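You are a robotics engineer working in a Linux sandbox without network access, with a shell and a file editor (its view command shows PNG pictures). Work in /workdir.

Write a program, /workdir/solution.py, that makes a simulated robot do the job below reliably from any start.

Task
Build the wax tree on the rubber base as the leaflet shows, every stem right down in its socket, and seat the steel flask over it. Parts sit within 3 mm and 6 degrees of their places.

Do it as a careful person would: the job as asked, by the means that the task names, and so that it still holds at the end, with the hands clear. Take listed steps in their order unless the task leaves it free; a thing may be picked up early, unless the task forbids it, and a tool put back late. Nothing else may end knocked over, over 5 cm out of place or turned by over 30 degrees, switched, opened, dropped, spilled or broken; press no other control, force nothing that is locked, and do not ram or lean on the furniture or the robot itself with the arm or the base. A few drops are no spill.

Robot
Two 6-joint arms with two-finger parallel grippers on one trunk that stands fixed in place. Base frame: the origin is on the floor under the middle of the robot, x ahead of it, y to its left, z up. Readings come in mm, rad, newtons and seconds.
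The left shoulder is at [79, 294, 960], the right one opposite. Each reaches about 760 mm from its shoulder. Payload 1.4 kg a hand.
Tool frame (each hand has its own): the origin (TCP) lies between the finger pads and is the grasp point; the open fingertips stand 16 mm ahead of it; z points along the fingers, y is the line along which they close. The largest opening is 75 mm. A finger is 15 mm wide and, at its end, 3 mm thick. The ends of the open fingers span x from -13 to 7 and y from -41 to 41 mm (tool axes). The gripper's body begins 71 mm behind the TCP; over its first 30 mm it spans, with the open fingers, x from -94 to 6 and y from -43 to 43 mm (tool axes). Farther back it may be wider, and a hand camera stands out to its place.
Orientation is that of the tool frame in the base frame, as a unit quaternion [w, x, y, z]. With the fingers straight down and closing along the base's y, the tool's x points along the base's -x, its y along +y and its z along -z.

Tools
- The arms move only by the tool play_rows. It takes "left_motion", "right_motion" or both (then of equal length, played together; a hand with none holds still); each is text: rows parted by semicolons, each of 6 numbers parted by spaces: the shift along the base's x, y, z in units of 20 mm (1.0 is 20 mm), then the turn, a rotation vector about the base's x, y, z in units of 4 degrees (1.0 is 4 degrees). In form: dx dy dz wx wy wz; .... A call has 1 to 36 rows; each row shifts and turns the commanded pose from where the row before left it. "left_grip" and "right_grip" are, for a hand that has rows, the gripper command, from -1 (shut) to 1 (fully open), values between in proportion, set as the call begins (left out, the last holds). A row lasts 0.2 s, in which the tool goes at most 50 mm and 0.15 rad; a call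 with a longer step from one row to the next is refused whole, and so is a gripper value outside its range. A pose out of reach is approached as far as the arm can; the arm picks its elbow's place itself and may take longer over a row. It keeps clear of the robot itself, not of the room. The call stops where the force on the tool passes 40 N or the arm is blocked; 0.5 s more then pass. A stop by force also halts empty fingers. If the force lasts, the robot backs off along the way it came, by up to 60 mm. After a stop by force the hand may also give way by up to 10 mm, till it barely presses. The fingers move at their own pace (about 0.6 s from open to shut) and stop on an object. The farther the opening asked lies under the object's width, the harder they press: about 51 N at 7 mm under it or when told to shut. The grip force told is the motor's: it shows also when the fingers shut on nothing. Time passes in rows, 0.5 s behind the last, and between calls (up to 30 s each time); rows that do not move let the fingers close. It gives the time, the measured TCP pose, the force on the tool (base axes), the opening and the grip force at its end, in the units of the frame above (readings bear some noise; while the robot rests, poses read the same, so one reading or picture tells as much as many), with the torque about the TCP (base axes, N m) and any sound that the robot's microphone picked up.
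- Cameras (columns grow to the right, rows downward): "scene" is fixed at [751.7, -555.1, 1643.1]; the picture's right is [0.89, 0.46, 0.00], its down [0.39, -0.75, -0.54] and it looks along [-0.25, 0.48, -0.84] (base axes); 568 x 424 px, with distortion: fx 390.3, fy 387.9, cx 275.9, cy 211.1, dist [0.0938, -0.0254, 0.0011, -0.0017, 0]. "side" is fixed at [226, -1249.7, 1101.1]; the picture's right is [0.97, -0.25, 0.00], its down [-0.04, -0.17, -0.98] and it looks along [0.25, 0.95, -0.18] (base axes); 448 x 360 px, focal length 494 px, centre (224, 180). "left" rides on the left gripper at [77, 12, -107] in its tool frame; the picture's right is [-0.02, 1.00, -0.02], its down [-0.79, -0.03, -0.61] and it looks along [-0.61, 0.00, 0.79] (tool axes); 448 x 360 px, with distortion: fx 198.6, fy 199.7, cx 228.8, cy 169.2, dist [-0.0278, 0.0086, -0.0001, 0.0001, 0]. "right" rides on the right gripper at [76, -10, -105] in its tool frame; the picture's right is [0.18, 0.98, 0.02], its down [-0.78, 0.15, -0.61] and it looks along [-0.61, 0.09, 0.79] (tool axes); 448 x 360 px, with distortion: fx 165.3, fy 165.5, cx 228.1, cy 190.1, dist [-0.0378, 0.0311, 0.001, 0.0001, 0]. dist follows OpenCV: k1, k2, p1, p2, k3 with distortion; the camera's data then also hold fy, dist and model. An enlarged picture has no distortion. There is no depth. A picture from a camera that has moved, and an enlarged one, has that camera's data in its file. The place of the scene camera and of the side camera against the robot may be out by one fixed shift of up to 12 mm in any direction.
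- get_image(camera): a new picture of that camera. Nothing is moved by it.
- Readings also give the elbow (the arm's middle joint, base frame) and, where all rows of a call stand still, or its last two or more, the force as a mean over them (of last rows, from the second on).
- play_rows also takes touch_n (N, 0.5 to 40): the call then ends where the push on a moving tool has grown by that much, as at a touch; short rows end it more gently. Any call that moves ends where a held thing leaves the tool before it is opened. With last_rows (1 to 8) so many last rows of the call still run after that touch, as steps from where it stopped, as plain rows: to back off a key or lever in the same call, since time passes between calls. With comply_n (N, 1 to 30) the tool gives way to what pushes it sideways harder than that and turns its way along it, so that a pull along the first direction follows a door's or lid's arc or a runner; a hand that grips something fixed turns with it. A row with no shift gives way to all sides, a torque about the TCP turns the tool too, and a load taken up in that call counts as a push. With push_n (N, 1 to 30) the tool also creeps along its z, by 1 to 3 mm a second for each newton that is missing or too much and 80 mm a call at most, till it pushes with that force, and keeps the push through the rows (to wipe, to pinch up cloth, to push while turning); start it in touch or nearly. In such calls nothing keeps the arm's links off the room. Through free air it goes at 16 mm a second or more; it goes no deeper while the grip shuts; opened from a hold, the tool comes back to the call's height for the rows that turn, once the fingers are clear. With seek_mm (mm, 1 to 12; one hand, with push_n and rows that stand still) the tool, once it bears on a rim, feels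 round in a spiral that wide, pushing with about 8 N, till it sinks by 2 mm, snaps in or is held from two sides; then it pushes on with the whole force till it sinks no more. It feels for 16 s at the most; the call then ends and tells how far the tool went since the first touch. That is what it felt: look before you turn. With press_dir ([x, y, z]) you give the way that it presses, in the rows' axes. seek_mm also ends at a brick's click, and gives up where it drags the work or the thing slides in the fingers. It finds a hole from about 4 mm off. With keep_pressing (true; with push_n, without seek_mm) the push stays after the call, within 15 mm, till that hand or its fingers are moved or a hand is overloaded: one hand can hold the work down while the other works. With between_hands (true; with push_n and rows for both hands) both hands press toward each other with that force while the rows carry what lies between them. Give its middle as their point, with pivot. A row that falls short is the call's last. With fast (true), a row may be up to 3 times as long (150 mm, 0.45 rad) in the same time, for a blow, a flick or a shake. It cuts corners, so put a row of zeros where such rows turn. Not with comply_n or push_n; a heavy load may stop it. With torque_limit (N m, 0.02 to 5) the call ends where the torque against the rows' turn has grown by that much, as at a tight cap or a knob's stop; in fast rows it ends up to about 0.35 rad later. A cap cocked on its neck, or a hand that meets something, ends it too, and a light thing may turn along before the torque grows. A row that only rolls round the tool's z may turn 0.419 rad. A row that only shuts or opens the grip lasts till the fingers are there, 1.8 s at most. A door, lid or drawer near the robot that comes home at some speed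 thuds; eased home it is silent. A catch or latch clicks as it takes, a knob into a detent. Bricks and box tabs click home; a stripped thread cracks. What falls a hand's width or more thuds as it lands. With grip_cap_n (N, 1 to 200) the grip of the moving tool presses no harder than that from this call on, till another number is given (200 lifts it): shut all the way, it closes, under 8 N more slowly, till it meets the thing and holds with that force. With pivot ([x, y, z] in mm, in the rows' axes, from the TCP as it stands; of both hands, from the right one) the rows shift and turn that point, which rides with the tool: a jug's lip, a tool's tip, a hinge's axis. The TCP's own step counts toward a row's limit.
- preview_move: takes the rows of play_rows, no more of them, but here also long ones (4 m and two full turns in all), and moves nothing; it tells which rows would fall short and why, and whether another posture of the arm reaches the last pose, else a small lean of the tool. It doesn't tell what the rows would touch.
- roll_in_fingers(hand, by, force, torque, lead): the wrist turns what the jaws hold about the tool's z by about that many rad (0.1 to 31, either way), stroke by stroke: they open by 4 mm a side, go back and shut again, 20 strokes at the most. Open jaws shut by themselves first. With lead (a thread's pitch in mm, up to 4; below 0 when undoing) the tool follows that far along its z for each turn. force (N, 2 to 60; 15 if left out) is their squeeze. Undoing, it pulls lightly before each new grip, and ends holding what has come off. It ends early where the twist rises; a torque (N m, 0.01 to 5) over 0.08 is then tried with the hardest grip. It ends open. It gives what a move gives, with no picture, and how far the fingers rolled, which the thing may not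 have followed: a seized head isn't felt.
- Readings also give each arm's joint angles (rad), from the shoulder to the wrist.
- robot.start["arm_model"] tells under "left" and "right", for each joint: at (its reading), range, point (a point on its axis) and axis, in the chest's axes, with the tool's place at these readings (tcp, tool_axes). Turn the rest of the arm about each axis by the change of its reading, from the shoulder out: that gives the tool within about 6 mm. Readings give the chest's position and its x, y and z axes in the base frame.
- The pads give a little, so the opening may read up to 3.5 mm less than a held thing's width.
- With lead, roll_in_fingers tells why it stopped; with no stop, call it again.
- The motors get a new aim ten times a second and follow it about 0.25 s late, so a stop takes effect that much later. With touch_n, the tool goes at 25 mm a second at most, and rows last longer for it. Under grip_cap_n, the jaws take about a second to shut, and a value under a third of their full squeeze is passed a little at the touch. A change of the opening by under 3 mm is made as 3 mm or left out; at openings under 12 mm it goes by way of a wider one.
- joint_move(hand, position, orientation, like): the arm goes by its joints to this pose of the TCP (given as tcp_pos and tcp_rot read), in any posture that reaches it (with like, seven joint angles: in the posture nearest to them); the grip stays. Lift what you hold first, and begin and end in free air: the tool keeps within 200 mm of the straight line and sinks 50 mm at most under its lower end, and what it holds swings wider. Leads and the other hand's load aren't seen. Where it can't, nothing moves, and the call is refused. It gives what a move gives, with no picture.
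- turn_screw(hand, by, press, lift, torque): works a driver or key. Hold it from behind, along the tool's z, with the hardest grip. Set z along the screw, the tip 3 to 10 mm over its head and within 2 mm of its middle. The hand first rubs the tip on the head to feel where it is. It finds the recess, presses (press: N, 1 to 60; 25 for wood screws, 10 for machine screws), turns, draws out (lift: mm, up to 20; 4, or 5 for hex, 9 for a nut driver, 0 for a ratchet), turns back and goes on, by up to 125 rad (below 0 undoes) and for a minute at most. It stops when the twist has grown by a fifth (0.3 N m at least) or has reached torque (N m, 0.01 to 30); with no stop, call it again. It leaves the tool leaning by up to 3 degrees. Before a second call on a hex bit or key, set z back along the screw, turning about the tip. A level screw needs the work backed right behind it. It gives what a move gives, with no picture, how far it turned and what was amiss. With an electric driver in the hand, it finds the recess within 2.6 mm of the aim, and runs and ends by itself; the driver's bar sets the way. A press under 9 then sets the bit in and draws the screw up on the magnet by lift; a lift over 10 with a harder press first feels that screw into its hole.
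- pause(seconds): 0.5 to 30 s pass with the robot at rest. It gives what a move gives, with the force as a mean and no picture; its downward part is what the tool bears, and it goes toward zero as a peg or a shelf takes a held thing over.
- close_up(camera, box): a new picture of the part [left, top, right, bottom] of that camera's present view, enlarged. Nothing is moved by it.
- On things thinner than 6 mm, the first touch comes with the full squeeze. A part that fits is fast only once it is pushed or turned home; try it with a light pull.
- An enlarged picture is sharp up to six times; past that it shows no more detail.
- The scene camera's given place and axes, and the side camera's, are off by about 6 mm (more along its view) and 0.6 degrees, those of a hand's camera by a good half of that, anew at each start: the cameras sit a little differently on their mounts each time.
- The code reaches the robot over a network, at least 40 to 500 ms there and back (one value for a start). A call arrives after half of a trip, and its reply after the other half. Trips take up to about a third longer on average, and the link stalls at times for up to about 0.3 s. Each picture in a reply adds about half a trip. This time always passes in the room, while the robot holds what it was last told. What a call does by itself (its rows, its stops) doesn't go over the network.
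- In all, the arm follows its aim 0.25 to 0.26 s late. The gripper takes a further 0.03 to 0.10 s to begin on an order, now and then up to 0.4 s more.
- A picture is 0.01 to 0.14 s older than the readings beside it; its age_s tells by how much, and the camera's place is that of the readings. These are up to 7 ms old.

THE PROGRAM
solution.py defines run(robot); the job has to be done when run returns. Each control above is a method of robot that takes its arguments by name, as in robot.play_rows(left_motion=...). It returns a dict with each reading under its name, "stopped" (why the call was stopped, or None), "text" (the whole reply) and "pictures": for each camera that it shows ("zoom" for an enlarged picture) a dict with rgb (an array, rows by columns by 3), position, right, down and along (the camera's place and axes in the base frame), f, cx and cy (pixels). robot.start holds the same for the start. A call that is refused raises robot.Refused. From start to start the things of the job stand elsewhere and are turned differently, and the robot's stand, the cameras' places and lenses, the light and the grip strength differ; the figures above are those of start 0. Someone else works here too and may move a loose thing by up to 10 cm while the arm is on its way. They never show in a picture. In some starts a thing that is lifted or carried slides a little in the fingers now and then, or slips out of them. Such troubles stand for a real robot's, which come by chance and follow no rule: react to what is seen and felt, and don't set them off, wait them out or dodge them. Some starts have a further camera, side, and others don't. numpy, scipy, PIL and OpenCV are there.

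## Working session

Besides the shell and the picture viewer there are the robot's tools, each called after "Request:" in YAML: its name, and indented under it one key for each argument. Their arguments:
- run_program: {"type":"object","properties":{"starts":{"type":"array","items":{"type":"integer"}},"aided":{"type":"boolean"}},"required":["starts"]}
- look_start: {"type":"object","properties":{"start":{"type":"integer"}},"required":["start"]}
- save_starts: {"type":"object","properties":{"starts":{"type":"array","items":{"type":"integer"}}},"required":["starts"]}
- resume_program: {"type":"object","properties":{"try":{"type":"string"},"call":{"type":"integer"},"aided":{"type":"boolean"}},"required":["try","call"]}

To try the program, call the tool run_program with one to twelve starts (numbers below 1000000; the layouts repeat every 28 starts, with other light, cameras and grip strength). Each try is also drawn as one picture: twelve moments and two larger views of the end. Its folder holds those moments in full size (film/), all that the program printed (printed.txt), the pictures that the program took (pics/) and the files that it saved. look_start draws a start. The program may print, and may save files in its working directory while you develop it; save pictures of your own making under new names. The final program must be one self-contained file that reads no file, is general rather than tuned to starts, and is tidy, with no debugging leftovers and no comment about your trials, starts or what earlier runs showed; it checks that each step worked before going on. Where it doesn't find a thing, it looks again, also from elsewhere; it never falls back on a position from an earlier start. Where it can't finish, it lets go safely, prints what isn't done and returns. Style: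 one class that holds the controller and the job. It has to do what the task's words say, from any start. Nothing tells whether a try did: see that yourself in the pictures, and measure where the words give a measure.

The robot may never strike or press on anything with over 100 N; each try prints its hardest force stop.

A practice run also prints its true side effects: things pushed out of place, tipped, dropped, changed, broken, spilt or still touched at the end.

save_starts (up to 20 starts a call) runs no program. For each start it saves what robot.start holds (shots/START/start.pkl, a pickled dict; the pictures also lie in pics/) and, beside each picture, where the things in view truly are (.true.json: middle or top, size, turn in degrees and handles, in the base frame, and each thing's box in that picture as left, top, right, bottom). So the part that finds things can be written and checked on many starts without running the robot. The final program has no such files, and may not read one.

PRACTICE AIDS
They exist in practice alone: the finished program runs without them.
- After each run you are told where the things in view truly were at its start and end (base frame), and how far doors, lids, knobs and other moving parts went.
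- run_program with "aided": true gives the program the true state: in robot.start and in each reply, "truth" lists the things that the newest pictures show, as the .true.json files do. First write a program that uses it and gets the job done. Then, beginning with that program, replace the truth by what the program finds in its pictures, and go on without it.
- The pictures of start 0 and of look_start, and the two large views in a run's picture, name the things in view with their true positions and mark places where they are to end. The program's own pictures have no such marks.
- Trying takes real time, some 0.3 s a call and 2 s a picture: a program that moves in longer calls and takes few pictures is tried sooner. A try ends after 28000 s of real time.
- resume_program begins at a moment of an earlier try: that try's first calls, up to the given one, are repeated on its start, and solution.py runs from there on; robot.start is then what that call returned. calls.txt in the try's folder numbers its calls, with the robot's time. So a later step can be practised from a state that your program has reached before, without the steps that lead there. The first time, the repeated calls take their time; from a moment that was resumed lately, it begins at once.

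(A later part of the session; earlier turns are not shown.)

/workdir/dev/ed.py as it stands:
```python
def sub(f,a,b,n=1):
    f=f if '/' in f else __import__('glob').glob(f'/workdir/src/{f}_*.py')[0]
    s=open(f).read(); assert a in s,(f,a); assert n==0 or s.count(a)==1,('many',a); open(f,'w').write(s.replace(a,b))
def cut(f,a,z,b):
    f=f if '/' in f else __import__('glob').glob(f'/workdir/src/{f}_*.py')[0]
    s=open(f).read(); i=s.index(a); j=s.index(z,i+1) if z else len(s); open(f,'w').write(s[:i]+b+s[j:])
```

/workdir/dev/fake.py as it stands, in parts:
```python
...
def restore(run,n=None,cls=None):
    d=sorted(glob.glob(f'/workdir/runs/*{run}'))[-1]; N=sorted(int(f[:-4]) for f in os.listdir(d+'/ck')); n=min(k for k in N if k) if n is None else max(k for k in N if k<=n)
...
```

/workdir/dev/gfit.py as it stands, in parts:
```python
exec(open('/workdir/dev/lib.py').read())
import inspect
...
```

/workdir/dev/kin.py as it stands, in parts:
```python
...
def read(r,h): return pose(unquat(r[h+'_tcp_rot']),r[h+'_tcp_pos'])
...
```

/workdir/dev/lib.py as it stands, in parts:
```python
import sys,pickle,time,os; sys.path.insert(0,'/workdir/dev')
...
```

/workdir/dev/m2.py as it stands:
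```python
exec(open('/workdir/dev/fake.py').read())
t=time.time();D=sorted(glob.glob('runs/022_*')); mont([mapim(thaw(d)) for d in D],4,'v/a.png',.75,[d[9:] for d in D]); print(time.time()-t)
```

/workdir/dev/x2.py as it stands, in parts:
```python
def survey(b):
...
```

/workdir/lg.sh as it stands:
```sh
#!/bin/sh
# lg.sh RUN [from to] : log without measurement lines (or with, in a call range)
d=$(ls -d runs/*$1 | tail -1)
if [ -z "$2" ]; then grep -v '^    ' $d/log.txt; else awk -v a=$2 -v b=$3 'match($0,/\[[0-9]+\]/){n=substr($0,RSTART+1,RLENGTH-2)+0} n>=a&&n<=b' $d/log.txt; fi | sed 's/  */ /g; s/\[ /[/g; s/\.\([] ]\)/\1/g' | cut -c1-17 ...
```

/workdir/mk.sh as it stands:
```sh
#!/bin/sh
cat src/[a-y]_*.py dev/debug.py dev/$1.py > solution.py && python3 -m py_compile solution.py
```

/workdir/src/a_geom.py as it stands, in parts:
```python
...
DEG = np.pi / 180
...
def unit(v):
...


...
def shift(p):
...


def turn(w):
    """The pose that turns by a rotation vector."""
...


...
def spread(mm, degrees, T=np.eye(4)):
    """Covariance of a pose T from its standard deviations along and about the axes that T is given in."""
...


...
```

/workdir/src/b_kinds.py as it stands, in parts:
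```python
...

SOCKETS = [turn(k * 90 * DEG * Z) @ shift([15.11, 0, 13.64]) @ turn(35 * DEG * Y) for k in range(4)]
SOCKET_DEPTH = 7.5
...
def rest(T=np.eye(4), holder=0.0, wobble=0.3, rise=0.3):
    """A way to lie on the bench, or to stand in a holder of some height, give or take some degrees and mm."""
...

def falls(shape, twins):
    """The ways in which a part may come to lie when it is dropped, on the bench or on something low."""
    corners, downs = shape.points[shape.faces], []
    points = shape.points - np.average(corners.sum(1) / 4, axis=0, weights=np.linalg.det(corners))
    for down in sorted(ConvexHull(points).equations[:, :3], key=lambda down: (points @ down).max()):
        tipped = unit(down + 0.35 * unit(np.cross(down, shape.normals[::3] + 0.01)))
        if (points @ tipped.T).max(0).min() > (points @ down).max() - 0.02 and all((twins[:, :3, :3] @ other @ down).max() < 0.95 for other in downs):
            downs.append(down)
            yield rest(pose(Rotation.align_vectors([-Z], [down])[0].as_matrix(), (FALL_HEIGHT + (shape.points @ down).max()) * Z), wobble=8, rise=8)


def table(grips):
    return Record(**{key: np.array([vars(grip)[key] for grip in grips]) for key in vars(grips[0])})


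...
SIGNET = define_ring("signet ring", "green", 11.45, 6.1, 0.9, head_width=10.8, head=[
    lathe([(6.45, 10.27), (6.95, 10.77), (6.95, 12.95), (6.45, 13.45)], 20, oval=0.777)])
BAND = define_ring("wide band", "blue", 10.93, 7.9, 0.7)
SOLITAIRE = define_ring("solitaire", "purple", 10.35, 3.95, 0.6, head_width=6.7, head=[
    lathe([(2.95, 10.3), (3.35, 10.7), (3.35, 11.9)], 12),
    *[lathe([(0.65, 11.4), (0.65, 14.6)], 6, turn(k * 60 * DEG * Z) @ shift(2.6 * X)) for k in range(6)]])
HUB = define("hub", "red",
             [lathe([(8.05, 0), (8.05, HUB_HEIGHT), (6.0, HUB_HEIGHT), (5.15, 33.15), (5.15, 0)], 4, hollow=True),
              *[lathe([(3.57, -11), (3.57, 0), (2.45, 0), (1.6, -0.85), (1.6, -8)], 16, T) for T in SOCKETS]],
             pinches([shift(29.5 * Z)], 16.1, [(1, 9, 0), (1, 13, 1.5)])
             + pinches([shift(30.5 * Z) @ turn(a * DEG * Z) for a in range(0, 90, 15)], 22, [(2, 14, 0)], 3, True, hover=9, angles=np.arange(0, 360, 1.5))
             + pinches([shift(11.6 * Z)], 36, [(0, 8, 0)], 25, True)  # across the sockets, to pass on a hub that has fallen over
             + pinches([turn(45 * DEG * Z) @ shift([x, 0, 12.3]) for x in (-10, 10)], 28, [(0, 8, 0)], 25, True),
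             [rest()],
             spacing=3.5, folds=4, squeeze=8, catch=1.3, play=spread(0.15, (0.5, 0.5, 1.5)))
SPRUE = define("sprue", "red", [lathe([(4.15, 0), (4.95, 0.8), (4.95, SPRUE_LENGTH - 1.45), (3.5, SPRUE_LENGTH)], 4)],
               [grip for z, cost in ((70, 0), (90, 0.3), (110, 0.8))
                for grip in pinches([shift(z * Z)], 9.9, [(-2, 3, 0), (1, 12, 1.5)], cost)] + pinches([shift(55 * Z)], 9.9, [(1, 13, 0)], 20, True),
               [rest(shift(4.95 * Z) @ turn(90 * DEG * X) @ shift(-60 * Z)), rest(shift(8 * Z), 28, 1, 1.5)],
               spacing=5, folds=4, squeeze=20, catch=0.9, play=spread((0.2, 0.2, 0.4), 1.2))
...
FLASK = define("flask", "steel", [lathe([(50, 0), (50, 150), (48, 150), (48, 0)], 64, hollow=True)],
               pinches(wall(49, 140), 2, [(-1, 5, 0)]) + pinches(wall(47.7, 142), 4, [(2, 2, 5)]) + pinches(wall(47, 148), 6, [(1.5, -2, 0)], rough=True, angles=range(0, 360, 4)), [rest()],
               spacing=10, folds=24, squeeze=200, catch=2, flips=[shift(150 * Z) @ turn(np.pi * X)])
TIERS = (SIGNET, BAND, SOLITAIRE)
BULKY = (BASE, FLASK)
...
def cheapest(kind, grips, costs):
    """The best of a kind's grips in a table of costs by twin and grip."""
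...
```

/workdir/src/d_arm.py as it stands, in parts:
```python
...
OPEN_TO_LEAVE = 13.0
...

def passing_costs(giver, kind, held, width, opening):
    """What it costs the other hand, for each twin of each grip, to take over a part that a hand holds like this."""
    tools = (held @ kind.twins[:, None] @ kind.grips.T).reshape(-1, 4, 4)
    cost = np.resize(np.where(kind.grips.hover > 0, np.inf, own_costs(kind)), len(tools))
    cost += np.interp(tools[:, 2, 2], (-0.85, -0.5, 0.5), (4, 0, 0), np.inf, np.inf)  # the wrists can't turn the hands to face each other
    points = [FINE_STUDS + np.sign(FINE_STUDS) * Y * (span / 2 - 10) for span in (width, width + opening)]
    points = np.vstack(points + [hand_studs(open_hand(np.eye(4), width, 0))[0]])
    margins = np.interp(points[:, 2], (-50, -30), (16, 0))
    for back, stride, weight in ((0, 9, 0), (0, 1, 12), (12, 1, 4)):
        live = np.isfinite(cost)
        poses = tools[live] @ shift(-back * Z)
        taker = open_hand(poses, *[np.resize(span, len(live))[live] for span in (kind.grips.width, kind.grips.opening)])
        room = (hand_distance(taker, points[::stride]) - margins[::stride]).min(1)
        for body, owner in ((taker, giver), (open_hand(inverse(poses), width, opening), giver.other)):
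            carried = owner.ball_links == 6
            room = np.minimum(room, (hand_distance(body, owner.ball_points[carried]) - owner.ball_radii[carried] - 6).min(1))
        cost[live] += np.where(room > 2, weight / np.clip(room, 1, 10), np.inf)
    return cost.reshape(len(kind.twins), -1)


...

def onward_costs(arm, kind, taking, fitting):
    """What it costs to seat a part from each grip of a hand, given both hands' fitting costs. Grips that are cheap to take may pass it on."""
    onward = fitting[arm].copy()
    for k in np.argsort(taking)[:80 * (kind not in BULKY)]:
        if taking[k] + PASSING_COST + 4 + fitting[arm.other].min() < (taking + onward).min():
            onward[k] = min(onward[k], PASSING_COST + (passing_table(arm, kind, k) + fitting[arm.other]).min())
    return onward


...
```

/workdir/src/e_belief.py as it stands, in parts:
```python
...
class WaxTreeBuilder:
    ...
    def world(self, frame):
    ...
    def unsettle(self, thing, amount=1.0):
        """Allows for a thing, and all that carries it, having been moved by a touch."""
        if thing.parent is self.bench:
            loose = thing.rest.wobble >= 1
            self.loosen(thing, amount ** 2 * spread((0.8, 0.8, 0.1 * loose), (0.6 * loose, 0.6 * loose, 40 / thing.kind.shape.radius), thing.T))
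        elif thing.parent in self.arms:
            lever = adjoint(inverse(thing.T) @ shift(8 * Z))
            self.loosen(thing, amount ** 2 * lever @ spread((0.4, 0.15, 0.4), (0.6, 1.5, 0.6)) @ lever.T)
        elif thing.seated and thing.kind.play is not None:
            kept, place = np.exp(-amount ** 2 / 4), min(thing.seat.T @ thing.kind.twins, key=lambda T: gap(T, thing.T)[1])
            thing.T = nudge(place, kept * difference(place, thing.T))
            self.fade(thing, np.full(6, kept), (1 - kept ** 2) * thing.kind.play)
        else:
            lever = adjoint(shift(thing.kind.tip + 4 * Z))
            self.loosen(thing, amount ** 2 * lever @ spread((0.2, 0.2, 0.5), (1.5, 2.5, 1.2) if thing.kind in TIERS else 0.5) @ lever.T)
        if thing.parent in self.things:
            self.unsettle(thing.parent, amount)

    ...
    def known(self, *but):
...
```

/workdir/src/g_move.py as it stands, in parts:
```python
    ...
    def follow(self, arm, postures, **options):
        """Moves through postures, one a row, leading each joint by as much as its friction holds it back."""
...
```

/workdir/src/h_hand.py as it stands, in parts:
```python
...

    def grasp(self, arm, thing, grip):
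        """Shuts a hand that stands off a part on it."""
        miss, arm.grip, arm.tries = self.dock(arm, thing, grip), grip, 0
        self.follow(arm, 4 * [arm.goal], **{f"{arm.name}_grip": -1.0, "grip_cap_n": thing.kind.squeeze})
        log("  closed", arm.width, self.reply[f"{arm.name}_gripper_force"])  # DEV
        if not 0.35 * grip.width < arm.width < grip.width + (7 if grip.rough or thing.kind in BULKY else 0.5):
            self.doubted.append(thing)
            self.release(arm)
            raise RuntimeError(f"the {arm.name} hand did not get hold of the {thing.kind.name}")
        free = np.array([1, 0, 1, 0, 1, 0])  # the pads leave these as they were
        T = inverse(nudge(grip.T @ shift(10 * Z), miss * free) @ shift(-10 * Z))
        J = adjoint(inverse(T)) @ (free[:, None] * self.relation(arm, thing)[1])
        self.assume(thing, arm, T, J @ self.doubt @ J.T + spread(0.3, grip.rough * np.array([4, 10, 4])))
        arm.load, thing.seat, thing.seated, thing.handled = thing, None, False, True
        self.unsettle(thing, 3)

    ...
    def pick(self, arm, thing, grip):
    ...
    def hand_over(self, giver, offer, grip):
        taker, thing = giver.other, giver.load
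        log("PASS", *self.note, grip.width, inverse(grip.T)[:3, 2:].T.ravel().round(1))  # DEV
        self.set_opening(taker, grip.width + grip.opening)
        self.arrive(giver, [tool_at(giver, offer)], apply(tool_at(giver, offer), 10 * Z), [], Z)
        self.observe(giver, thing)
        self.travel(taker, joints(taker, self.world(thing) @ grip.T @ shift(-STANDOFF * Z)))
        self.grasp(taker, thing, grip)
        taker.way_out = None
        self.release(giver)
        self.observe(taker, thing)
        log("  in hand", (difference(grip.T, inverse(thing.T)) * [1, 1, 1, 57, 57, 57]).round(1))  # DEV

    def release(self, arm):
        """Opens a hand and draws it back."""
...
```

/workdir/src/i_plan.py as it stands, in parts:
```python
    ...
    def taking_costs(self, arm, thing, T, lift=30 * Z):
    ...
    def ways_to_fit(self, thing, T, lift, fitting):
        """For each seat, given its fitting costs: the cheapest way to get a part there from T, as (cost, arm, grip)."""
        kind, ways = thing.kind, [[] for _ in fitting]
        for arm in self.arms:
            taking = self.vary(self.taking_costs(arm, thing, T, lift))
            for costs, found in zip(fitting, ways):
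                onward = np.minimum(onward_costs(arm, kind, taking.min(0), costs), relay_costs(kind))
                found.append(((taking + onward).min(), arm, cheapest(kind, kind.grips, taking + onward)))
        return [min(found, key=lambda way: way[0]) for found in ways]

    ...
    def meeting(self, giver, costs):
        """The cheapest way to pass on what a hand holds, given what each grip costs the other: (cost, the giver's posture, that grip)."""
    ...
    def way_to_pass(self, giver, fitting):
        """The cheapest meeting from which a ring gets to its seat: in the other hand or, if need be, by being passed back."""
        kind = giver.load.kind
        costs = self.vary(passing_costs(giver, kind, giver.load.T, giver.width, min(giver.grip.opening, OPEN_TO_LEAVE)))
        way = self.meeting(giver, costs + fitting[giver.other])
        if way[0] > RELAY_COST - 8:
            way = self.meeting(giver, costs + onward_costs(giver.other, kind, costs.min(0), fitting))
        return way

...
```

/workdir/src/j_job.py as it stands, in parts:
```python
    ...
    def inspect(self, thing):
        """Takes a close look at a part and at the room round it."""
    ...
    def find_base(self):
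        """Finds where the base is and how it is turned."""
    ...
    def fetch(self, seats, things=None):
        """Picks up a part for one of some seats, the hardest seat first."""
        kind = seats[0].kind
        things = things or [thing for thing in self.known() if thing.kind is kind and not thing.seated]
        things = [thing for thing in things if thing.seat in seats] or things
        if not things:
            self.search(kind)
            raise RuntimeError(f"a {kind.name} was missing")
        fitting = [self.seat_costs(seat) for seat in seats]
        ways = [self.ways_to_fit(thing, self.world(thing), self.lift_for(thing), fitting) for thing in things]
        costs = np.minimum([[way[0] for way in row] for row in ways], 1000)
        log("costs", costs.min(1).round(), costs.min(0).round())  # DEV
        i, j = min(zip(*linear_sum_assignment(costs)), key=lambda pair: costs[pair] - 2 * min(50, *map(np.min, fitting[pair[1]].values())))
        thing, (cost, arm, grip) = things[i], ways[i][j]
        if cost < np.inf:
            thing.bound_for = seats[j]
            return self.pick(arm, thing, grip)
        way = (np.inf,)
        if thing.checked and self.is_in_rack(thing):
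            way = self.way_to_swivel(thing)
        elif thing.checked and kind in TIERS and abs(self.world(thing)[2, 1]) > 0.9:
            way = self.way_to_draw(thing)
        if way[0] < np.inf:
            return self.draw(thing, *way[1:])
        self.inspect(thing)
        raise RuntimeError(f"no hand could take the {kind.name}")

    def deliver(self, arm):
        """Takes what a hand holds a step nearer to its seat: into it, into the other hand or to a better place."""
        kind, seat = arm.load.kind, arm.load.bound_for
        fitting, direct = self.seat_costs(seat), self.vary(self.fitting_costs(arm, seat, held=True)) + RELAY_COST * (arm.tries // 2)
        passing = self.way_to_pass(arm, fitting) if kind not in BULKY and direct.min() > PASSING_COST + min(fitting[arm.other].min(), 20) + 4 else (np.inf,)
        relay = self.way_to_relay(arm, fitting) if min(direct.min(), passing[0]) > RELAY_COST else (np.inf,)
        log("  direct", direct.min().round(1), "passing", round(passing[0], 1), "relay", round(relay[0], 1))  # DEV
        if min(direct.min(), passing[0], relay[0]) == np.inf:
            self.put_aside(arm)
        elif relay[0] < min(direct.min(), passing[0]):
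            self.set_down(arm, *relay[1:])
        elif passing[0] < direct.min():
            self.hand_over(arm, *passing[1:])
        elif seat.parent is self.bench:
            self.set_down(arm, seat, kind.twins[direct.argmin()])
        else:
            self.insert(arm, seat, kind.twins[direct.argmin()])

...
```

View /workdir/v/a.png

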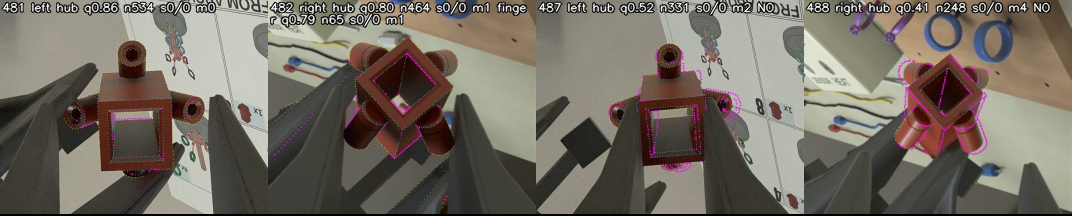

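```bash
cd /workdir && cat dev/film.py; ./lg.sh 054_start4 940 990 | grep "hub\|INSP" | cut -c1-110 | head -8; echo; ./lg.sh 054_start6 410 1740 | grep "identify" | grep " \[2[5-9]. [12]" | head -12;  echo; ./lg.sh 054_start11 860 1300 | grep "identify" | grep " \[4[2-5]. -\?[0-9]\?[0-9] " | head -12
```

```text
import sys,pickle,cv2,numpy as np,glob
sys.path.insert(0,'/workdir/dev')
# film.py RUN cols scale a-b c d-e
d=sorted(glob.glob(f'/workdir/runs/*{sys.argv[1]}'))[-1]; F=pickle.load(open(d+'/film.pkl','rb')); cols=int(sys.argv[2]); k=float(sys.argv[3]); sel=[]
for a in sys.argv[4:]:
    r=[int(x) for x in a.split('-')]; sel+=[n for n in sorted(F) if r[0]<=n<=r[-1]]
W,H=int(448*k),int(360*k); out=np.zeros((H*((len(sel)+cols-1)//cols),W*cols,3),np.uint8)
for i,n in enumerate(sel):
    im=cv2.imdecode(np.frombuffer(F[n][1],np.uint8),1); s=min(W/im.shape[1],H/im.shape[0]); im=cv2.resize(im,None,fx=s,fy=s,interpolation=cv2.INTER_AREA if s<1 else cv2.INTER_CUBIC)[:H,:W].copy()
    t=f'{n} {F[n][0]}'; m=int(W/7)
    for j in range(0,len(t),m):
        for c,w in(((0,0,0),2),((255,255,255),1)): cv2.putText(im,t[j:j+m],(2,11+12*(j//m)),0,.38,c,w,cv2.LINE_AA)
    out[i//cols*H:i//cols*H+im.shape[0],i%cols*W:i%cols*W+im.shape[1]]=im
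cv2.imwrite('/workdir/v/a.png',out); print(d,len(sel))
 [942] identify right hub [276 104 750] 0.41 False
TROUBLE [943] a hub was missing
INSPECT hub
 [946] left hub q0.71 n358 s0/0 m2** [-0.3 -0.7 -0.2 -0.3 -0.2 0.3]
 [947] left hub q0.70 n348 s0/0 m1** [-0.4 0.8 -0.2 0.1 -0 0.2]
 [959] identify left hub [276 102 750] 0.31 False
TROUBLE [962] no hand could take the hub
INSPECT hub

 [424] identify left hub [265 222 751] 0.39 False
 [445] identify right hub [276 224 751] 0.32 False
 [450] identify right hub [266 226 751] 0.29 False
 [463] identify scene hub [268 223 752] 0.5 False
 [515] identify left hub [266 222 752] 0.37 False
 [536] identify right hub [276 224 752] 0.34 False
 [541] identify right hub [266 225 752] 0.3 False
 [552] identify left hub [266 222 752] 0.32 False
 [583] identify left hub [266 222 752] 0.39 False
 [617] identify left hub [266 223 752] 0.4 False
 [638] identify right hub [277 227 752] 0.25 False
 [644] identify right hub [266 226 752] 0.23 False

 [940] identify left hub [444 6 756] 0.7 True
 [956] identify left hub [421 -19 756] 0.35 False
 [984] identify scene hub [426 24 756] 0.51 False
 [1007] identify side hub [435 34 756] 0.41 False
 [1039] identify right hub [434 20 756] 0.65 False
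 [1072] identify right hub [433 31 757] 0.64 False
 [1090] identify left hub [437 21 757] 0.39 False
 [1092] identify left hub [437 12 757] 0.54 False
 [1109] identify right hub [420 29 757] 0.33 False
 [1111] identify right hub [431 24 757] 0.44 False
 [1115] identify right hub [426 4 757] 0.39 False
 [1141] identify right hub [433 21 757] 0.64 False
```

```bash
cd /workdir && python3 dev/film.py 054_start4 4 0.6 942 946 959 && cp v/a.png v/a1.png && python3 dev/film.py 054_start6 4 0.6 424 445 463 515 && cp v/a.png v/a2.png && python3 dev/film.py 054_start11 4 0.6 940 1039 1072 1092 && cp v/a.png v/a3.png && python3 -c "
import cv2,numpy as np; cv2.imwrite('v/a.png',np.vstack([cv2.imread(f'v/a{i}.png') for i in (1,2,3)]))"; ./lg.sh 054_start9 640 720 | grep -v "^ \[" | cut -c1-110 | head -20
```

```text
/workdir/runs/054_start4 3
/workdir/runs/054_start6 4
/workdir/runs/054_start11 4
 bearings left 2 2
 bearings right 2 2
 ck [650]
costs [27] [27]
PICK hub [476 85 758] left 22.0 [1 -0 0.2 -27.7 0 6.9] pitch 79
 turn 2.97 0 2.97 0.73
 dock [658] 0 [-5.3 1.4 -34.1] [-0 -0 -0] F [1 -1 1]
 dock [661] 9.0 [2.7 -1.9 0.2] [0 0 -0] F [-1 0 0]
 dock [664] 9.0 [0.1 1.4 -0.2] [0 0 -0] F [-0 0 0]
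 dock [667] 0 [-0.5 0.8 1.3] [1 -0 0] F [-1 -0 1]
 closed 15.7 9.5
 in hand [4.6 -0.1 4.3 -0.3 -0.4 -0.2]
 ck [671]
 direct inf passing inf relay 42.1
SET hub [470.01 70 764.51] left
 bearings left 2 2
 bearings right 2 2
 ck [686]
costs [26] [26]
PICK hub [454 70 758] left 22.0 [1 0 0.2 -27.8 0 7.7] pitch 78
```

View /workdir/v/a.png

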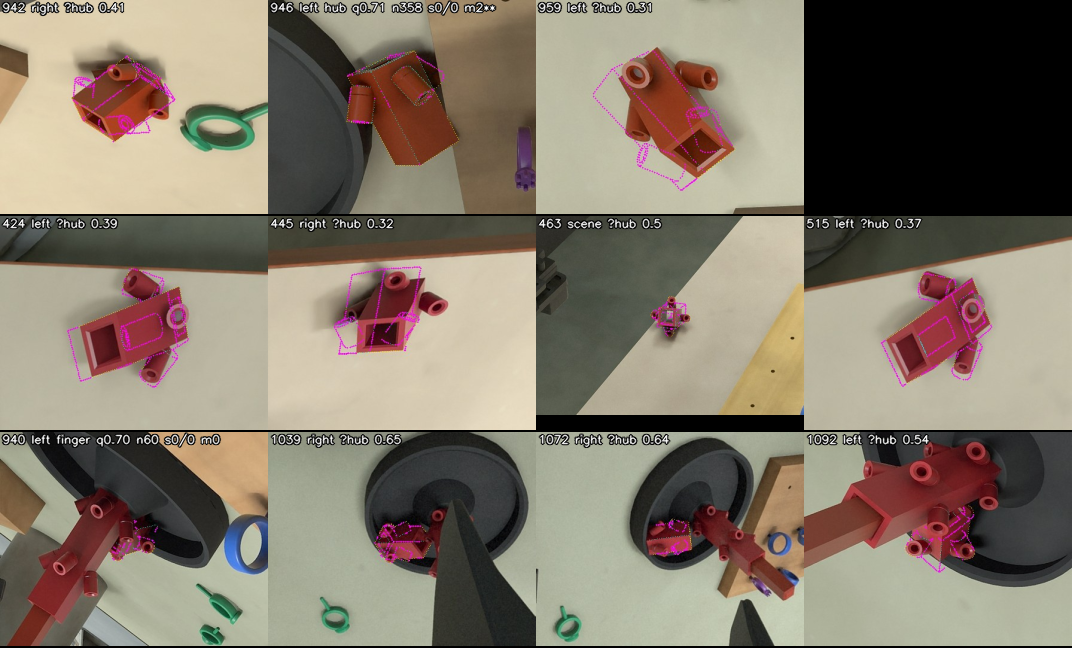

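```bash
cd /workdir && export OMP_NUM_THREADS=1 OPENBLAS_NUM_THREADS=1 && cat > /tmp/t2.py <<'EOF'
exec(open('/workdir/dev/lib.py').read())
src=open('/workdir/src/b_kinds.py').read(); f=src[src.index('def falls'):src.index('def table')]
for tip in (0.35,0.15,0.05,0):
    exec(f.replace('0.35',str(tip)))
    for k in (HUB,SPRUE,SIGNET,BAND,SOLITAIRE,FLASK):
        R=list(falls(k.shape,k.twins)); print(tip,k.name,len(R),[(round(np.degrees(np.arcsin(r.T[2,2]))),round(np.degrees(np.arctan2(r.T[2,1],r.T[2,0])))%(360//len(k.twins))) for r in R][:24 if k is HUB else 4])
EOF
python3 /tmp/t2.py; grep -n "falls" src/*.py | cut -c1-170; grep -n "_COST =" src/*.py; sed -n '/^def search_pose/,/^def [a-z]/p' src/c_vision.py
```

```text
0.35 hub 4 [(-7, 45), (-24, 0), (90, 0), (-90, 0)]
0.35 sprue 1 [(0, 0)]
0.35 signet ring 3 [(6, 90), (-23, 0), (-90, 0)]
0.35 wide band 2 [(0, 90), (24, 0)]
0.35 solitaire 2 [(3, 90), (-90, 0)]
0.35 flask 2 [(0, 2), (-90, 5)]
0.15 hub 5 [(-7, 45), (-24, 0), (90, 0), (54, 0), (-90, 0)]
0.15 sprue 1 [(0, 0)]
0.15 signet ring 3 [(6, 90), (-23, 0), (-90, 0)]
0.15 wide band 3 [(0, 90), (24, 0), (-79, 0)]
0.15 solitaire 3 [(3, 90), (23, 0), (-90, 0)]
0.15 flask 2 [(0, 2), (-90, 5)]
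0.05 hub 8 [(-7, 45), (12, 45), (-24, 0), (90, 0), (34, 14), (34, 76), (54, 0), (-90, 0)]
0.05 sprue 3 [(0, 0), (90, 0), (-90, 0)]
0.05 signet ring 4 [(6, 90), (-23, 0), (-90, 0), (90, 0)]
0.05 wide band 11 [(0, 90), (24, 0), (-34, 0), (-56, 0)]
0.05 solitaire 6 [(3, 90), (23, 0), (0, 0), (-22, 0)]
0.05 flask 2 [(0, 2), (-90, 5)]
0 hub 9 [(-7, 45), (12, 45), (-24, 0), (90, 0), (27, 25), (27, 65), (35, 0), (54, 0), (-90, 0)]
0 sprue 5 [(0, 0), (-45, 0), (45, 0), (90, 0)]
0 signet ring 31 [(6, 90), (-4, 109), (-4, 71), (15, 66)]
0 wide band 36 [(0, 90), (14, 75), (14, 105), (20, 124)]
0 solitaire 26 [(3, 90), (-7, 73), (-7, 107), (14, 60)]
0 flask 2 [(0, 2), (-90, 5)]
src/b_kinds.py:36:def falls(shape, twins):
src/b_kinds.py:58:    kind = Record(name=name, colour=colour, shape=shape, studs=studs(shape, spacing), twins=twins, rests=rests, falls=[*falls(shape, twins), *rolls],
src/b_kinds.py:60:    for way in kind.rests + kind.falls:
src/f_look.py:141:        if thing.kind in TIERS and thing.rest in thing.kind.falls:
src/f_look.py:188:        return kind.rests + kind.falls if fallen else kind.rests[kind is SPRUE:]
src/i_plan.py:161:        return Record(rest=rest, **vars(make_seat(kind, self.bench, shift(spot - FALL_HEIGHT * (rest in kind.falls) * Z) @ turn(yaw * Z) @ rest.T, 0)))
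src/i_plan.py:166:        rests = thing.kind.rests[:1] + [thing.rest] * (thing.kind not in TIERS and thing.rest in thing.kind.falls)
src/d_arm.py:20:PASSING_COST = 7.0  # of passing a part from hand to hand
src/d_arm.py:21:RELAY_COST = 38.0  # of setting it down and fetching it anew
def search_pose(view, kind, guesses, doubt, others=(), tries=3):
    """The best fit of a shape among several guesses at its pose, or None."""
    slid = sorted(((*slide_outline(view, kind, T, doubt, others), T) for T in guesses), key=lambda s: -s[0])
    fits = [fit_pose(view, kind, T, doubt, others, twist) for match, twist, T in slid[:tries] if match > 0.05]
    return max(filter(None, fits), key=lambda fit: fit.score, default=None)
```

```bash
cd /workdir && export OMP_NUM_THREADS=1 OPENBLAS_NUM_THREADS=1 && cat > /tmp/e1.py <<'EOF'
exec(open('/workdir/dev/ed.py').read())
sub('b',"down + 0.35 * unit(","down + 0.15 * unit(")
sub('b',"36, [(0, 8, 0)], 25, True)","36, [(0, 8, 0)], 6, True)")
sub('b',"28, [(0, 8, 0)], 25, True)","28, [(0, 8, 0)], 4, True)")
sub('b',"squeeze=8, catch=1.3, play=spread(0.15, (0.5, 0.5, 1.5)))","""squeeze=8, catch=1.3, play=spread(0.15, (0.5, 0.5, 1.5)),
             rolls=[rest(shift(22 * Z) @ turn(tilt * DEG * Y) @ turn(roll * DEG * Z) @ shift(-15 * Z), wobble=12, rise=8)
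                    for tilt, roll in ((30, 45), (60, 0), (65, 45), (85, 0), (125, 45), (145, 0))])""")
sub('d',"def onward_costs(arm, kind, taking, fitting):","def onward_costs(arm, thing, taking, fitting):")
sub('d',"""    onward = fitting[arm].copy()
    for k in np.argsort(taking)[:80 * (kind not in BULKY)]:""","""    kind, onward = thing.kind, fitting[arm].copy()
    for k in np.argsort(taking)[:80 * may_pass(thing)]:""")
sub('d','''def passing_costs(giver, kind''','''def may_pass(thing):
    """Whether a part may go from hand to hand: a ring always, another wax part only if it has fallen over."""
    return thing.kind in TIERS or thing.kind not in BULKY and thing.rest in thing.kind.falls and thing.rest.T[2, 2] < 0.95


def passing_costs(giver, kind''')
sub('i',"onward_costs(arm, kind, taking.min(0), costs)","onward_costs(arm, thing, taking.min(0), costs)")
sub('i',"onward_costs(giver.other, kind, costs.min(0), fitting)","onward_costs(giver.other, giver.load, costs.min(0), fitting)")
sub('i',"from which a ring gets to its seat","from which a part gets to its seat")
sub('j',"if kind not in BULKY and direct.min()","if may_pass(arm.load) and direct.min()")
sub('h','''    def grasp(self, arm, thing, grip):
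        """Shuts a hand that stands off a part on it."""''','''    def shut(self, arm, squeeze):
        self.follow(arm, 4 * [arm.goal], **{f"{arm.name}_grip": -1.0, "grip_cap_n": squeeze})

    def grasp(self, arm, thing, grip):
        """Shuts a hand that stands off a part on it. A hub can't bear the whole squeeze of two hands."""''')
sub('h','''        self.follow(arm, 4 * [arm.goal], **{f"{arm.name}_grip": -1.0, "grip_cap_n": thing.kind.squeeze})''','''        self.shut(arm, thing.kind.squeeze * (0.4 if thing.kind is HUB and thing is arm.other.load else 1))''')
sub('h','''        self.release(giver)
''','''        self.release(giver)
        if thing.kind is HUB:
            self.shut(taker, HUB.squeeze)
''')
sub('j','''        self.inspect(thing)
        raise''','''        if thing.parent is self.bench:
            self.inspect(thing)
        else:
            self.doubted.append(thing)
        raise''')
EOF
python3 /tmp/e1.py; grep -n "rest(shift(4.95" src/b_kinds.py | cut -c1-200
cat > dev/xp.py <<'EOF'
def main(b):
    R=np.random.default_rng(int(b.robot.start['pictures']['scene']['rgb'].sum())); gentle=R.random()<.6; print('GENTLE',gentle)
    if not gentle:
        shut=b.shut; type(b).shut=staticmethod(lambda arm,s: shut(arm,max(s,8)))
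    if not b.surveyed: b.survey()
    b.find_base()
    hubs=[t for t in b.known() if t.kind is HUB]
    c,arm,th=min(((np.where(HUB.grips.rough,np.inf,b.taking_costs(a,t,b.world(t))),a,t) for a in b.arms for t in hubs),key=lambda x:x[0].min())
    b.pick(arm,th,cheapest(HUB,HUB.grips,c)); out=[]
    for i in range(14):
        costs=passing_costs(arm,HUB,th.T,arm.width,OPEN_TO_LEAVE)+R.random()*0+np.where(HUB.grips.width==(16.1 if arm.grip.rough else 28),0,60)
        c,offer,grip=b.meeting(arm,costs+2*R.random(costs.shape))
        if offer is None: out.append('none'); break
        try: b.hand_over(arm,offer,grip)
        except RuntimeError as e: out.append(str(e)); break
        arm=arm.other; out.append(f'{grip.width:.0f}:{arm.width}')
    print(*out)
EOF
cat > /tmp/t1.py <<'EOF'
exec(open('/workdir/dev/fake.py').read())
exec(open('/workdir/dev/xp.py').read().replace('range(14)','range(4)'))
b=restore('050_start92',None); main(b)
EOF
time timeout 500 python3 /tmp/t1.py 2>&1 | tail; ./mk.sh xp
```

```text
125:               [rest(shift(4.95 * Z) @ turn(90 * DEG * X) @ shift(-60 * Z)), rest(shift(8 * Z), 28, 1, 1.5)],
GENTLE True
28:28.0 16:16.1 28:28.0 16:16.1
real	0m5.783s
user	0m5.648s
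sys	0m0.124s
```

```bash
cd /workdir && sed -i 's/thing.kind not in BULKY and thing.rest in thing.kind.falls and thing.rest.T/thing.kind not in BULKY and thing.rest.T/' src/d_arm.py && ./mk.sh xp
```

```text
(no output)
```

Request:
run_program:
  starts: [1,4,9,14,19,21]

```text
start 1: the program ran to its end; ended at 116 s after 112 calls; force stops 0; side effects: none; picture: runs/055_start1/film.png
truly, at the start (base frame, mm): rubber sprue base middle [414.0, -59.0, 752.0], turned 90.0 degrees; square wax sprue middle [543.0, -147.0, 809.0], turned 130.0 degrees; wax sprue hub middle [264.0, -209.0, 758.0], turned -169.0 degrees; signet ring pattern middle [346.0, 114.0, 744.0], turned -33.0 degrees; signet ring pattern middle [268.0, -64.0, 744.0], turned 159.0 degrees; signet ring pattern middle [330.0, 184.0, 744.0], turned -87.0 degrees; signet ring pattern middle [256.0, 124.0, 744.0], turned -91.0 degrees; wax sprue hub middle [563.0, 9.0, 758.0], turned 32.0 degrees; wide band pattern middle [508.0, 177.0, 765.0], turned -25.0 degrees; wide band pattern middle [459.0, 194.0, 765.0], turned 6.0 degrees; wide band pattern middle [444.0, 153.0, 765.0], turned 168.0 degrees; wide band pattern middle [538.0, 260.0, 765.0], turned 94.0 degrees; wax sprue hub middle [343.0, -194.0, 758.0], turned 5.0 degrees; solitaire pattern middle [474.0, 236.0, 766.0], turned -85.0 degrees; solitaire pattern middle [523.0, 218.0, 766.0], turned 24.0 degrees; solitaire pattern middle [489.0, 277.0, 766.0], turned 118.0 degrees
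truly, at the end (base frame, mm): rubber sprue base middle [414.0, -59.0, 752.0], turned 90.0 degrees; square wax sprue middle [543.0, -147.0, 809.0], turned 130.0 degrees; wax sprue hub middle [264.0, -209.0, 758.0], turned -169.0 degrees; signet ring pattern middle [346.0, 114.0, 744.0], turned -33.0 degrees; signet ring pattern middle [268.0, -64.0, 744.0], turned 159.0 degrees; signet ring pattern middle [330.0, 184.0, 744.0], turned -87.0 degrees; signet ring pattern middle [256.0, 124.0, 744.0], turned -91.0 degrees; wax sprue hub middle [601.0, 87.0, 758.0], turned 32.0 degrees; wide band pattern middle [508.0, 177.0, 765.0], turned -25.0 degrees; wide band pattern middle [459.0, 194.0, 765.0], turned 6.0 degrees; wide band pattern middle [444.0, 153.0, 765.0], turned 168.0 degrees; wide band pattern middle [538.0, 260.0, 765.0], turned 94.0 degrees; wax sprue hub middle [343.0, -194.0, 758.0], turned 5.0 degrees; solitaire pattern middle [474.0, 236.0, 766.0], turned -85.0 degrees; solitaire pattern middle [523.0, 218.0, 766.0], turned 24.0 degrees; solitaire pattern middle [489.0, 277.0, 766.0], turned 118.0 degrees
GENTLE True
RuntimeError: the hub is not where it was
seated 0 calls 112 time 101 wait 84 peak 298 MB

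start 4: the program ran to its end; ended at 702 s after 440 calls; force stops 0; side effects: tree hub2 is still touched; picture: runs/055_start4/film.png
truly, at the start (base frame, mm): rubber sprue base middle [440.0, -81.0, 745.0], turned -176.0 degrees; square wax sprue middle [482.0, -170.0, 802.0], turned -159.0 degrees; wax sprue hub middle [259.0, -48.0, 751.0], turned 62.0 degrees; signet ring pattern middle [237.0, 115.0, 737.0], turned 141.0 degrees; signet ring pattern middle [337.0, -107.0, 737.0], turned -14.0 degrees; signet ring pattern middle [552.0, 211.0, 737.0], turned -136.0 degrees; signet ring pattern middle [347.0, -43.0, 737.0], turned -94.0 degrees; wax sprue hub middle [395.0, -212.0, 751.0], turned 150.0 degrees; wide band pattern middle [445.0, 87.0, 758.0], turned -11.0 degrees; wide band pattern middle [418.0, 186.0, 758.0], turned -170.0 degrees; wide band pattern middle [457.0, 130.0, 758.0], turned -107.0 degrees; wide band pattern middle [480.0, 214.0, 758.0], turned 33.0 degrees; wax sprue hub middle [532.0, 75.0, 751.0], turned 179.0 degrees; solitaire pattern middle [395.0, 101.0, 759.0], turned 158.0 degrees; solitaire pattern middle [407.0, 143.0, 759.0], turned 136.0 degrees; solitaire pattern middle [469.0, 172.0, 759.0], turned -101.0 degrees
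truly, at the end (base frame, mm): rubber sprue base middle [440.0, -81.0, 745.0], turned -176.0 degrees; square wax sprue middle [482.0, -170.0, 802.0], turned -159.0 degrees; wax sprue hub middle [259.0, -48.0, 751.0], turned 62.0 degrees; signet ring pattern middle [237.0, 115.0, 737.0], turned 141.0 degrees; signet ring pattern middle [337.0, -107.0, 737.0], turned -14.0 degrees; signet ring pattern middle [552.0, 211.0, 737.0], turned -136.0 degrees; signet ring pattern middle [347.0, -43.0, 737.0], turned -94.0 degrees; wax sprue hub middle [395.0, -212.0, 751.0], turned 150.0 degrees; wide band pattern middle [445.0, 87.0, 758.0], turned -11.0 degrees; wide band pattern middle [418.0, 186.0, 758.0], turned -170.0 degrees; wide band pattern middle [457.0, 130.0, 758.0], turned -107.0 degrees; wide band pattern middle [480.0, 214.0, 758.0], turned 33.0 degrees; wax sprue hub middle [541.0, 81.0, 862.0], turned -148.0 degrees; solitaire pattern middle [395.0, 101.0, 759.0], turned 158.0 degrees; solitaire pattern middle [407.0, 143.0, 759.0], turned 136.0 degrees; solitaire pattern middle [469.0, 172.0, 759.0], turned -101.0 degrees
GENTLE False
28:27.0 16:15.7 28:27.0 16:15.7 28:27.0 16:15.9 28:27.0 16:15.7 28:27.0 16:15.7 28:27.3 16:15.7 28:27.0 16:15.7
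seated 0 calls 440 time 728 wait 677 peak 279 MB

start 9: the program ran to its end; ended at 785 s after 454 calls; force stops 0; side effects: tree hub2 is still touched; picture: runs/055_start9/film.png
truly, at the start (base frame, mm): rubber sprue base middle [409.0, 69.0, 755.0], turned -163.0 degrees; square wax sprue middle [593.0, -131.0, 812.0], turned 135.0 degrees; wax sprue hub middle [310.0, 172.0, 761.0], turned 128.0 degrees; signet ring pattern middle [613.0, 28.0, 747.0], turned -115.0 degrees; signet ring pattern middle [324.0, -104.0, 747.0], turned 20.0 degrees; signet ring pattern middle [403.0, 380.0, 747.0], turned 60.0 degrees; signet ring pattern middle [609.0, 102.0, 747.0], turned -91.0 degrees; wax sprue hub middle [528.0, -37.0, 761.0], turned 103.0 degrees; wide band pattern middle [479.0, 218.0, 769.0], turned -10.0 degrees; wide band pattern middle [485.0, 262.0, 769.0], turned -130.0 degrees; wide band pattern middle [428.0, 225.0, 769.0], turned -84.0 degrees; wide band pattern middle [422.0, 181.0, 769.0], turned -11.0 degrees; wax sprue hub middle [359.0, -176.0, 761.0], turned 102.0 degrees; solitaire pattern middle [433.0, 268.0, 769.0], turned 109.0 degrees; solitaire pattern middle [490.0, 306.0, 769.0], turned 53.0 degrees; solitaire pattern middle [438.0, 312.0, 769.0], turned -34.0 degrees
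truly, at the end (base frame, mm): rubber sprue base middle [409.0, 69.0, 755.0], turned -163.0 degrees; square wax sprue middle [593.0, -131.0, 812.0], turned 135.0 degrees; wax sprue hub middle [310.0, 172.0, 761.0], turned 128.0 degrees; signet ring pattern middle [613.0, 28.0, 747.0], turned -115.0 degrees; signet ring pattern middle [324.0, -104.0, 747.0], turned 20.0 degrees; signet ring pattern middle [403.0, 380.0, 747.0], turned 60.0 degrees; signet ring pattern middle [609.0, 102.0, 747.0], turned -91.0 degrees; wax sprue hub middle [528.0, -37.0, 761.0], turned 103.0 degrees; wide band pattern middle [479.0, 218.0, 769.0], turned -10.0 degrees; wide band pattern middle [485.0, 262.0, 769.0], turned -130.0 degrees; wide band pattern middle [428.0, 225.0, 769.0], turned -84.0 degrees; wide band pattern middle [422.0, 181.0, 769.0], turned -11.0 degrees; wax sprue hub middle [493.0, -131.0, 956.0], turned 137.0 degrees; solitaire pattern middle [433.0, 268.0, 769.0], turned 109.0 degrees; solitaire pattern middle [490.0, 306.0, 769.0], turned 53.0 degrees; solitaire pattern middle [438.0, 312.0, 769.0], turned -34.0 degrees
GENTLE True
28:27.4 16:16.0 28:27.4 16:16.0 28:27.4 16:15.8 28:27.4 16:15.7 28:27.4 16:15.7 28:27.4 16:15.8 28:27.4 16:15.7
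seated 0 calls 454 time 826 wait 744 peak 275 MB

start 14: the program ran to its end; ended at 653 s after 406 calls; force stops 0; side effects: tree hub2 is still touched; picture: runs/055_start14/film.png
truly, at the start (base frame, mm): rubber sprue base middle [418.0, 10.0, 745.0], turned -54.0 degrees; square wax sprue middle [561.0, -162.0, 802.0], turned 125.0 degrees; wax sprue hub middle [261.0, -162.0, 751.0], turned -144.0 degrees; signet ring pattern middle [259.0, 140.0, 737.0], turned 47.0 degrees; signet ring pattern middle [584.0, 129.0, 737.0], turned 165.0 degrees; signet ring pattern middle [255.0, 71.0, 737.0], turned 24.0 degrees; signet ring pattern middle [564.0, 345.0, 737.0], turned 70.0 degrees; wax sprue hub middle [507.0, -110.0, 751.0], turned 178.0 degrees; wide band pattern middle [502.0, 252.0, 758.0], turned -84.0 degrees; wide band pattern middle [502.0, 208.0, 758.0], turned 168.0 degrees; wide band pattern middle [503.0, 164.0, 758.0], turned -157.0 degrees; wide band pattern middle [451.0, 163.0, 758.0], turned -31.0 degrees; wax sprue hub middle [437.0, -154.0, 751.0], turned -101.0 degrees; solitaire pattern middle [501.0, 296.0, 759.0], turned 36.0 degrees; solitaire pattern middle [449.0, 295.0, 759.0], turned 76.0 degrees; solitaire pattern middle [450.0, 251.0, 759.0], turned -70.0 degrees
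truly, at the end (base frame, mm): rubber sprue base middle [418.0, 10.0, 745.0], turned -54.0 degrees; square wax sprue middle [561.0, -162.0, 802.0], turned 125.0 degrees; wax sprue hub middle [261.0, -162.0, 751.0], turned -144.0 degrees; signet ring pattern middle [259.0, 140.0, 737.0], turned 47.0 degrees; signet ring pattern middle [584.0, 129.0, 737.0], turned 165.0 degrees; signet ring pattern middle [255.0, 71.0, 737.0], turned 24.0 degrees; signet ring pattern middle [564.0, 345.0, 737.0], turned 70.0 degrees; wax sprue hub middle [507.0, -110.0, 751.0], turned 178.0 degrees; wide band pattern middle [502.0, 252.0, 758.0], turned -84.0 degrees; wide band pattern middle [502.0, 208.0, 758.0], turned 168.0 degrees; wide band pattern middle [503.0, 164.0, 758.0], turned -157.0 degrees; wide band pattern middle [451.0, 163.0, 758.0], turned -31.0 degrees; wax sprue hub middle [548.0, 37.0, 837.0], turned -34.0 degrees; solitaire pattern middle [501.0, 296.0, 759.0], turned 36.0 degrees; solitaire pattern middle [449.0, 295.0, 759.0], turned 76.0 degrees; solitaire pattern middle [450.0, 251.0, 759.0], turned -70.0 degrees
GENTLE False
28:27.4 16:15.9 28:27.4 16:15.5 28:27.4 16:15.5 28:27.0 16:15.5 28:27.4 16:15.5 28:27.4 16:15.9 28:27.0 16:15.5
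seated 0 calls 406 time 656 wait 612 peak 276 MB

start 19: the program ran to its end; ended at 689 s after 407 calls; force stops 0; side effects: tree hub2 is still touched; picture: runs/055_start19/film.png
truly, at the start (base frame, mm): rubber sprue base middle [416.0, 64.0, 746.0], turned 19.0 degrees; square wax sprue middle [615.0, -127.0, 804.0], turned -158.0 degrees; wax sprue hub middle [382.0, -66.0, 752.0], turned -7.0 degrees; signet ring pattern middle [654.0, 125.0, 739.0], turned 58.0 degrees; signet ring pattern middle [573.0, 134.0, 739.0], turned 146.0 degrees; signet ring pattern middle [599.0, 289.0, 739.0], turned 125.0 degrees; signet ring pattern middle [269.0, -75.0, 739.0], turned -100.0 degrees; wax sprue hub middle [371.0, -267.0, 752.0], turned 57.0 degrees; wide band pattern middle [454.0, 319.0, 760.0], turned -67.0 degrees; wide band pattern middle [473.0, 219.0, 760.0], turned 69.0 degrees; wide band pattern middle [424.0, 237.0, 760.0], turned 34.0 degrees; wide band pattern middle [488.0, 260.0, 760.0], turned -157.0 degrees; wax sprue hub middle [534.0, -178.0, 752.0], turned 92.0 degrees; solitaire pattern middle [503.0, 302.0, 761.0], turned 25.0 degrees; solitaire pattern middle [458.0, 178.0, 761.0], turned 142.0 degrees; solitaire pattern middle [409.0, 195.0, 761.0], turned 18.0 degrees
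truly, at the end (base frame, mm): rubber sprue base middle [416.0, 64.0, 746.0], turned 19.0 degrees; square wax sprue middle [615.0, -127.0, 804.0], turned -158.0 degrees; wax sprue hub middle [382.0, -66.0, 752.0], turned -7.0 degrees; signet ring pattern middle [654.0, 125.0, 739.0], turned 58.0 degrees; signet ring pattern middle [573.0, 134.0, 739.0], turned 146.0 degrees; signet ring pattern middle [599.0, 289.0, 739.0], turned 125.0 degrees; signet ring pattern middle [269.0, -75.0, 739.0], turned -100.0 degrees; wax sprue hub middle [371.0, -267.0, 752.0], turned 57.0 degrees; wide band pattern middle [454.0, 319.0, 760.0], turned -67.0 degrees; wide band pattern middle [473.0, 219.0, 760.0], turned 69.0 degrees; wide band pattern middle [424.0, 237.0, 760.0], turned 34.0 degrees; wide band pattern middle [488.0, 260.0, 760.0], turned -157.0 degrees; wax sprue hub middle [472.0, -81.0, 824.0], turned 142.0 degrees; solitaire pattern middle [503.0, 302.0, 761.0], turned 25.0 degrees; solitaire pattern middle [458.0, 178.0, 761.0], turned 142.0 degrees; solitaire pattern middle [409.0, 195.0, 761.0], turned 18.0 degrees
GENTLE False
28:27.0 16:15.5 28:27.0 16:15.6 28:26.9 16:15.3 28:26.5 16:15.6 28:26.9 16:15.1 28:26.9 16:15.6 28:26.9 16:15.5
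seated 0 calls 407 time 716 wait 642 peak 270 MB

start 21: the program ran to its end; ended at 740 s after 394 calls; force stops 0; side effects: tree hub2 is still touched; picture: runs/055_start21/film.png
truly, at the start (base frame, mm): rubber sprue base middle [473.0, 59.0, 743.0], turned -34.0 degrees; square wax sprue middle [476.0, -87.0, 801.0], turned -115.0 degrees; wax sprue hub middle [478.0, 256.0, 749.0], turned 155.0 degrees; signet ring pattern middle [425.0, 201.0, 736.0], turned -84.0 degrees; signet ring pattern middle [515.0, 478.0, 736.0], turned 11.0 degrees; signet ring pattern middle [269.0, 104.0, 736.0], turned 148.0 degrees; signet ring pattern middle [479.0, 307.0, 736.0], turned 100.0 degrees; wax sprue hub middle [302.0, -194.0, 749.0], turned 109.0 degrees; wide band pattern middle [308.0, 361.0, 757.0], turned -177.0 degrees; wide band pattern middle [372.0, 337.0, 757.0], turned 104.0 degrees; wide band pattern middle [357.0, 379.0, 757.0], turned -85.0 degrees; wide band pattern middle [338.0, 278.0, 757.0], turned 155.0 degrees; wax sprue hub middle [351.0, -116.0, 749.0], turned -131.0 degrees; solitaire pattern middle [354.0, 237.0, 757.0], turned -9.0 degrees; solitaire pattern middle [323.0, 319.0, 757.0], turned -126.0 degrees; solitaire pattern middle [387.0, 296.0, 757.0], turned 6.0 degrees
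truly, at the end (base frame, mm): rubber sprue base middle [473.0, 59.0, 743.0], turned -34.0 degrees; square wax sprue middle [476.0, -87.0, 801.0], turned -115.0 degrees; wax sprue hub middle [478.0, 256.0, 749.0], turned 155.0 degrees; signet ring pattern middle [425.0, 201.0, 736.0], turned -84.0 degrees; signet ring pattern middle [515.0, 478.0, 736.0], turned 11.0 degrees; signet ring pattern middle [269.0, 104.0, 736.0], turned 148.0 degrees; signet ring pattern middle [479.0, 307.0, 736.0], turned 100.0 degrees; wax sprue hub middle [302.0, -194.0, 749.0], turned 109.0 degrees; wide band pattern middle [308.0, 361.0, 757.0], turned -177.0 degrees; wide band pattern middle [372.0, 337.0, 757.0], turned 104.0 degrees; wide band pattern middle [357.0, 379.0, 757.0], turned -85.0 degrees; wide band pattern middle [338.0, 278.0, 757.0], turned 155.0 degrees; wax sprue hub middle [360.0, -91.0, 842.0], turned 43.0 degrees; solitaire pattern middle [354.0, 237.0, 757.0], turned -9.0 degrees; solitaire pattern middle [323.0, 319.0, 757.0], turned -126.0 degrees; solitaire pattern middle [387.0, 296.0, 757.0], turned 6.0 degrees
GENTLE True
28:27.4 16:15.6 28:27.0 16:15.6 28:27.0 16:15.2 28:27.0 16:15.6 28:27.0 16:15.6 28:26.6 16:15.2 28:26.2 16:15.2
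seated 0 calls 394 time 757 wait 688 peak 268 MB
```

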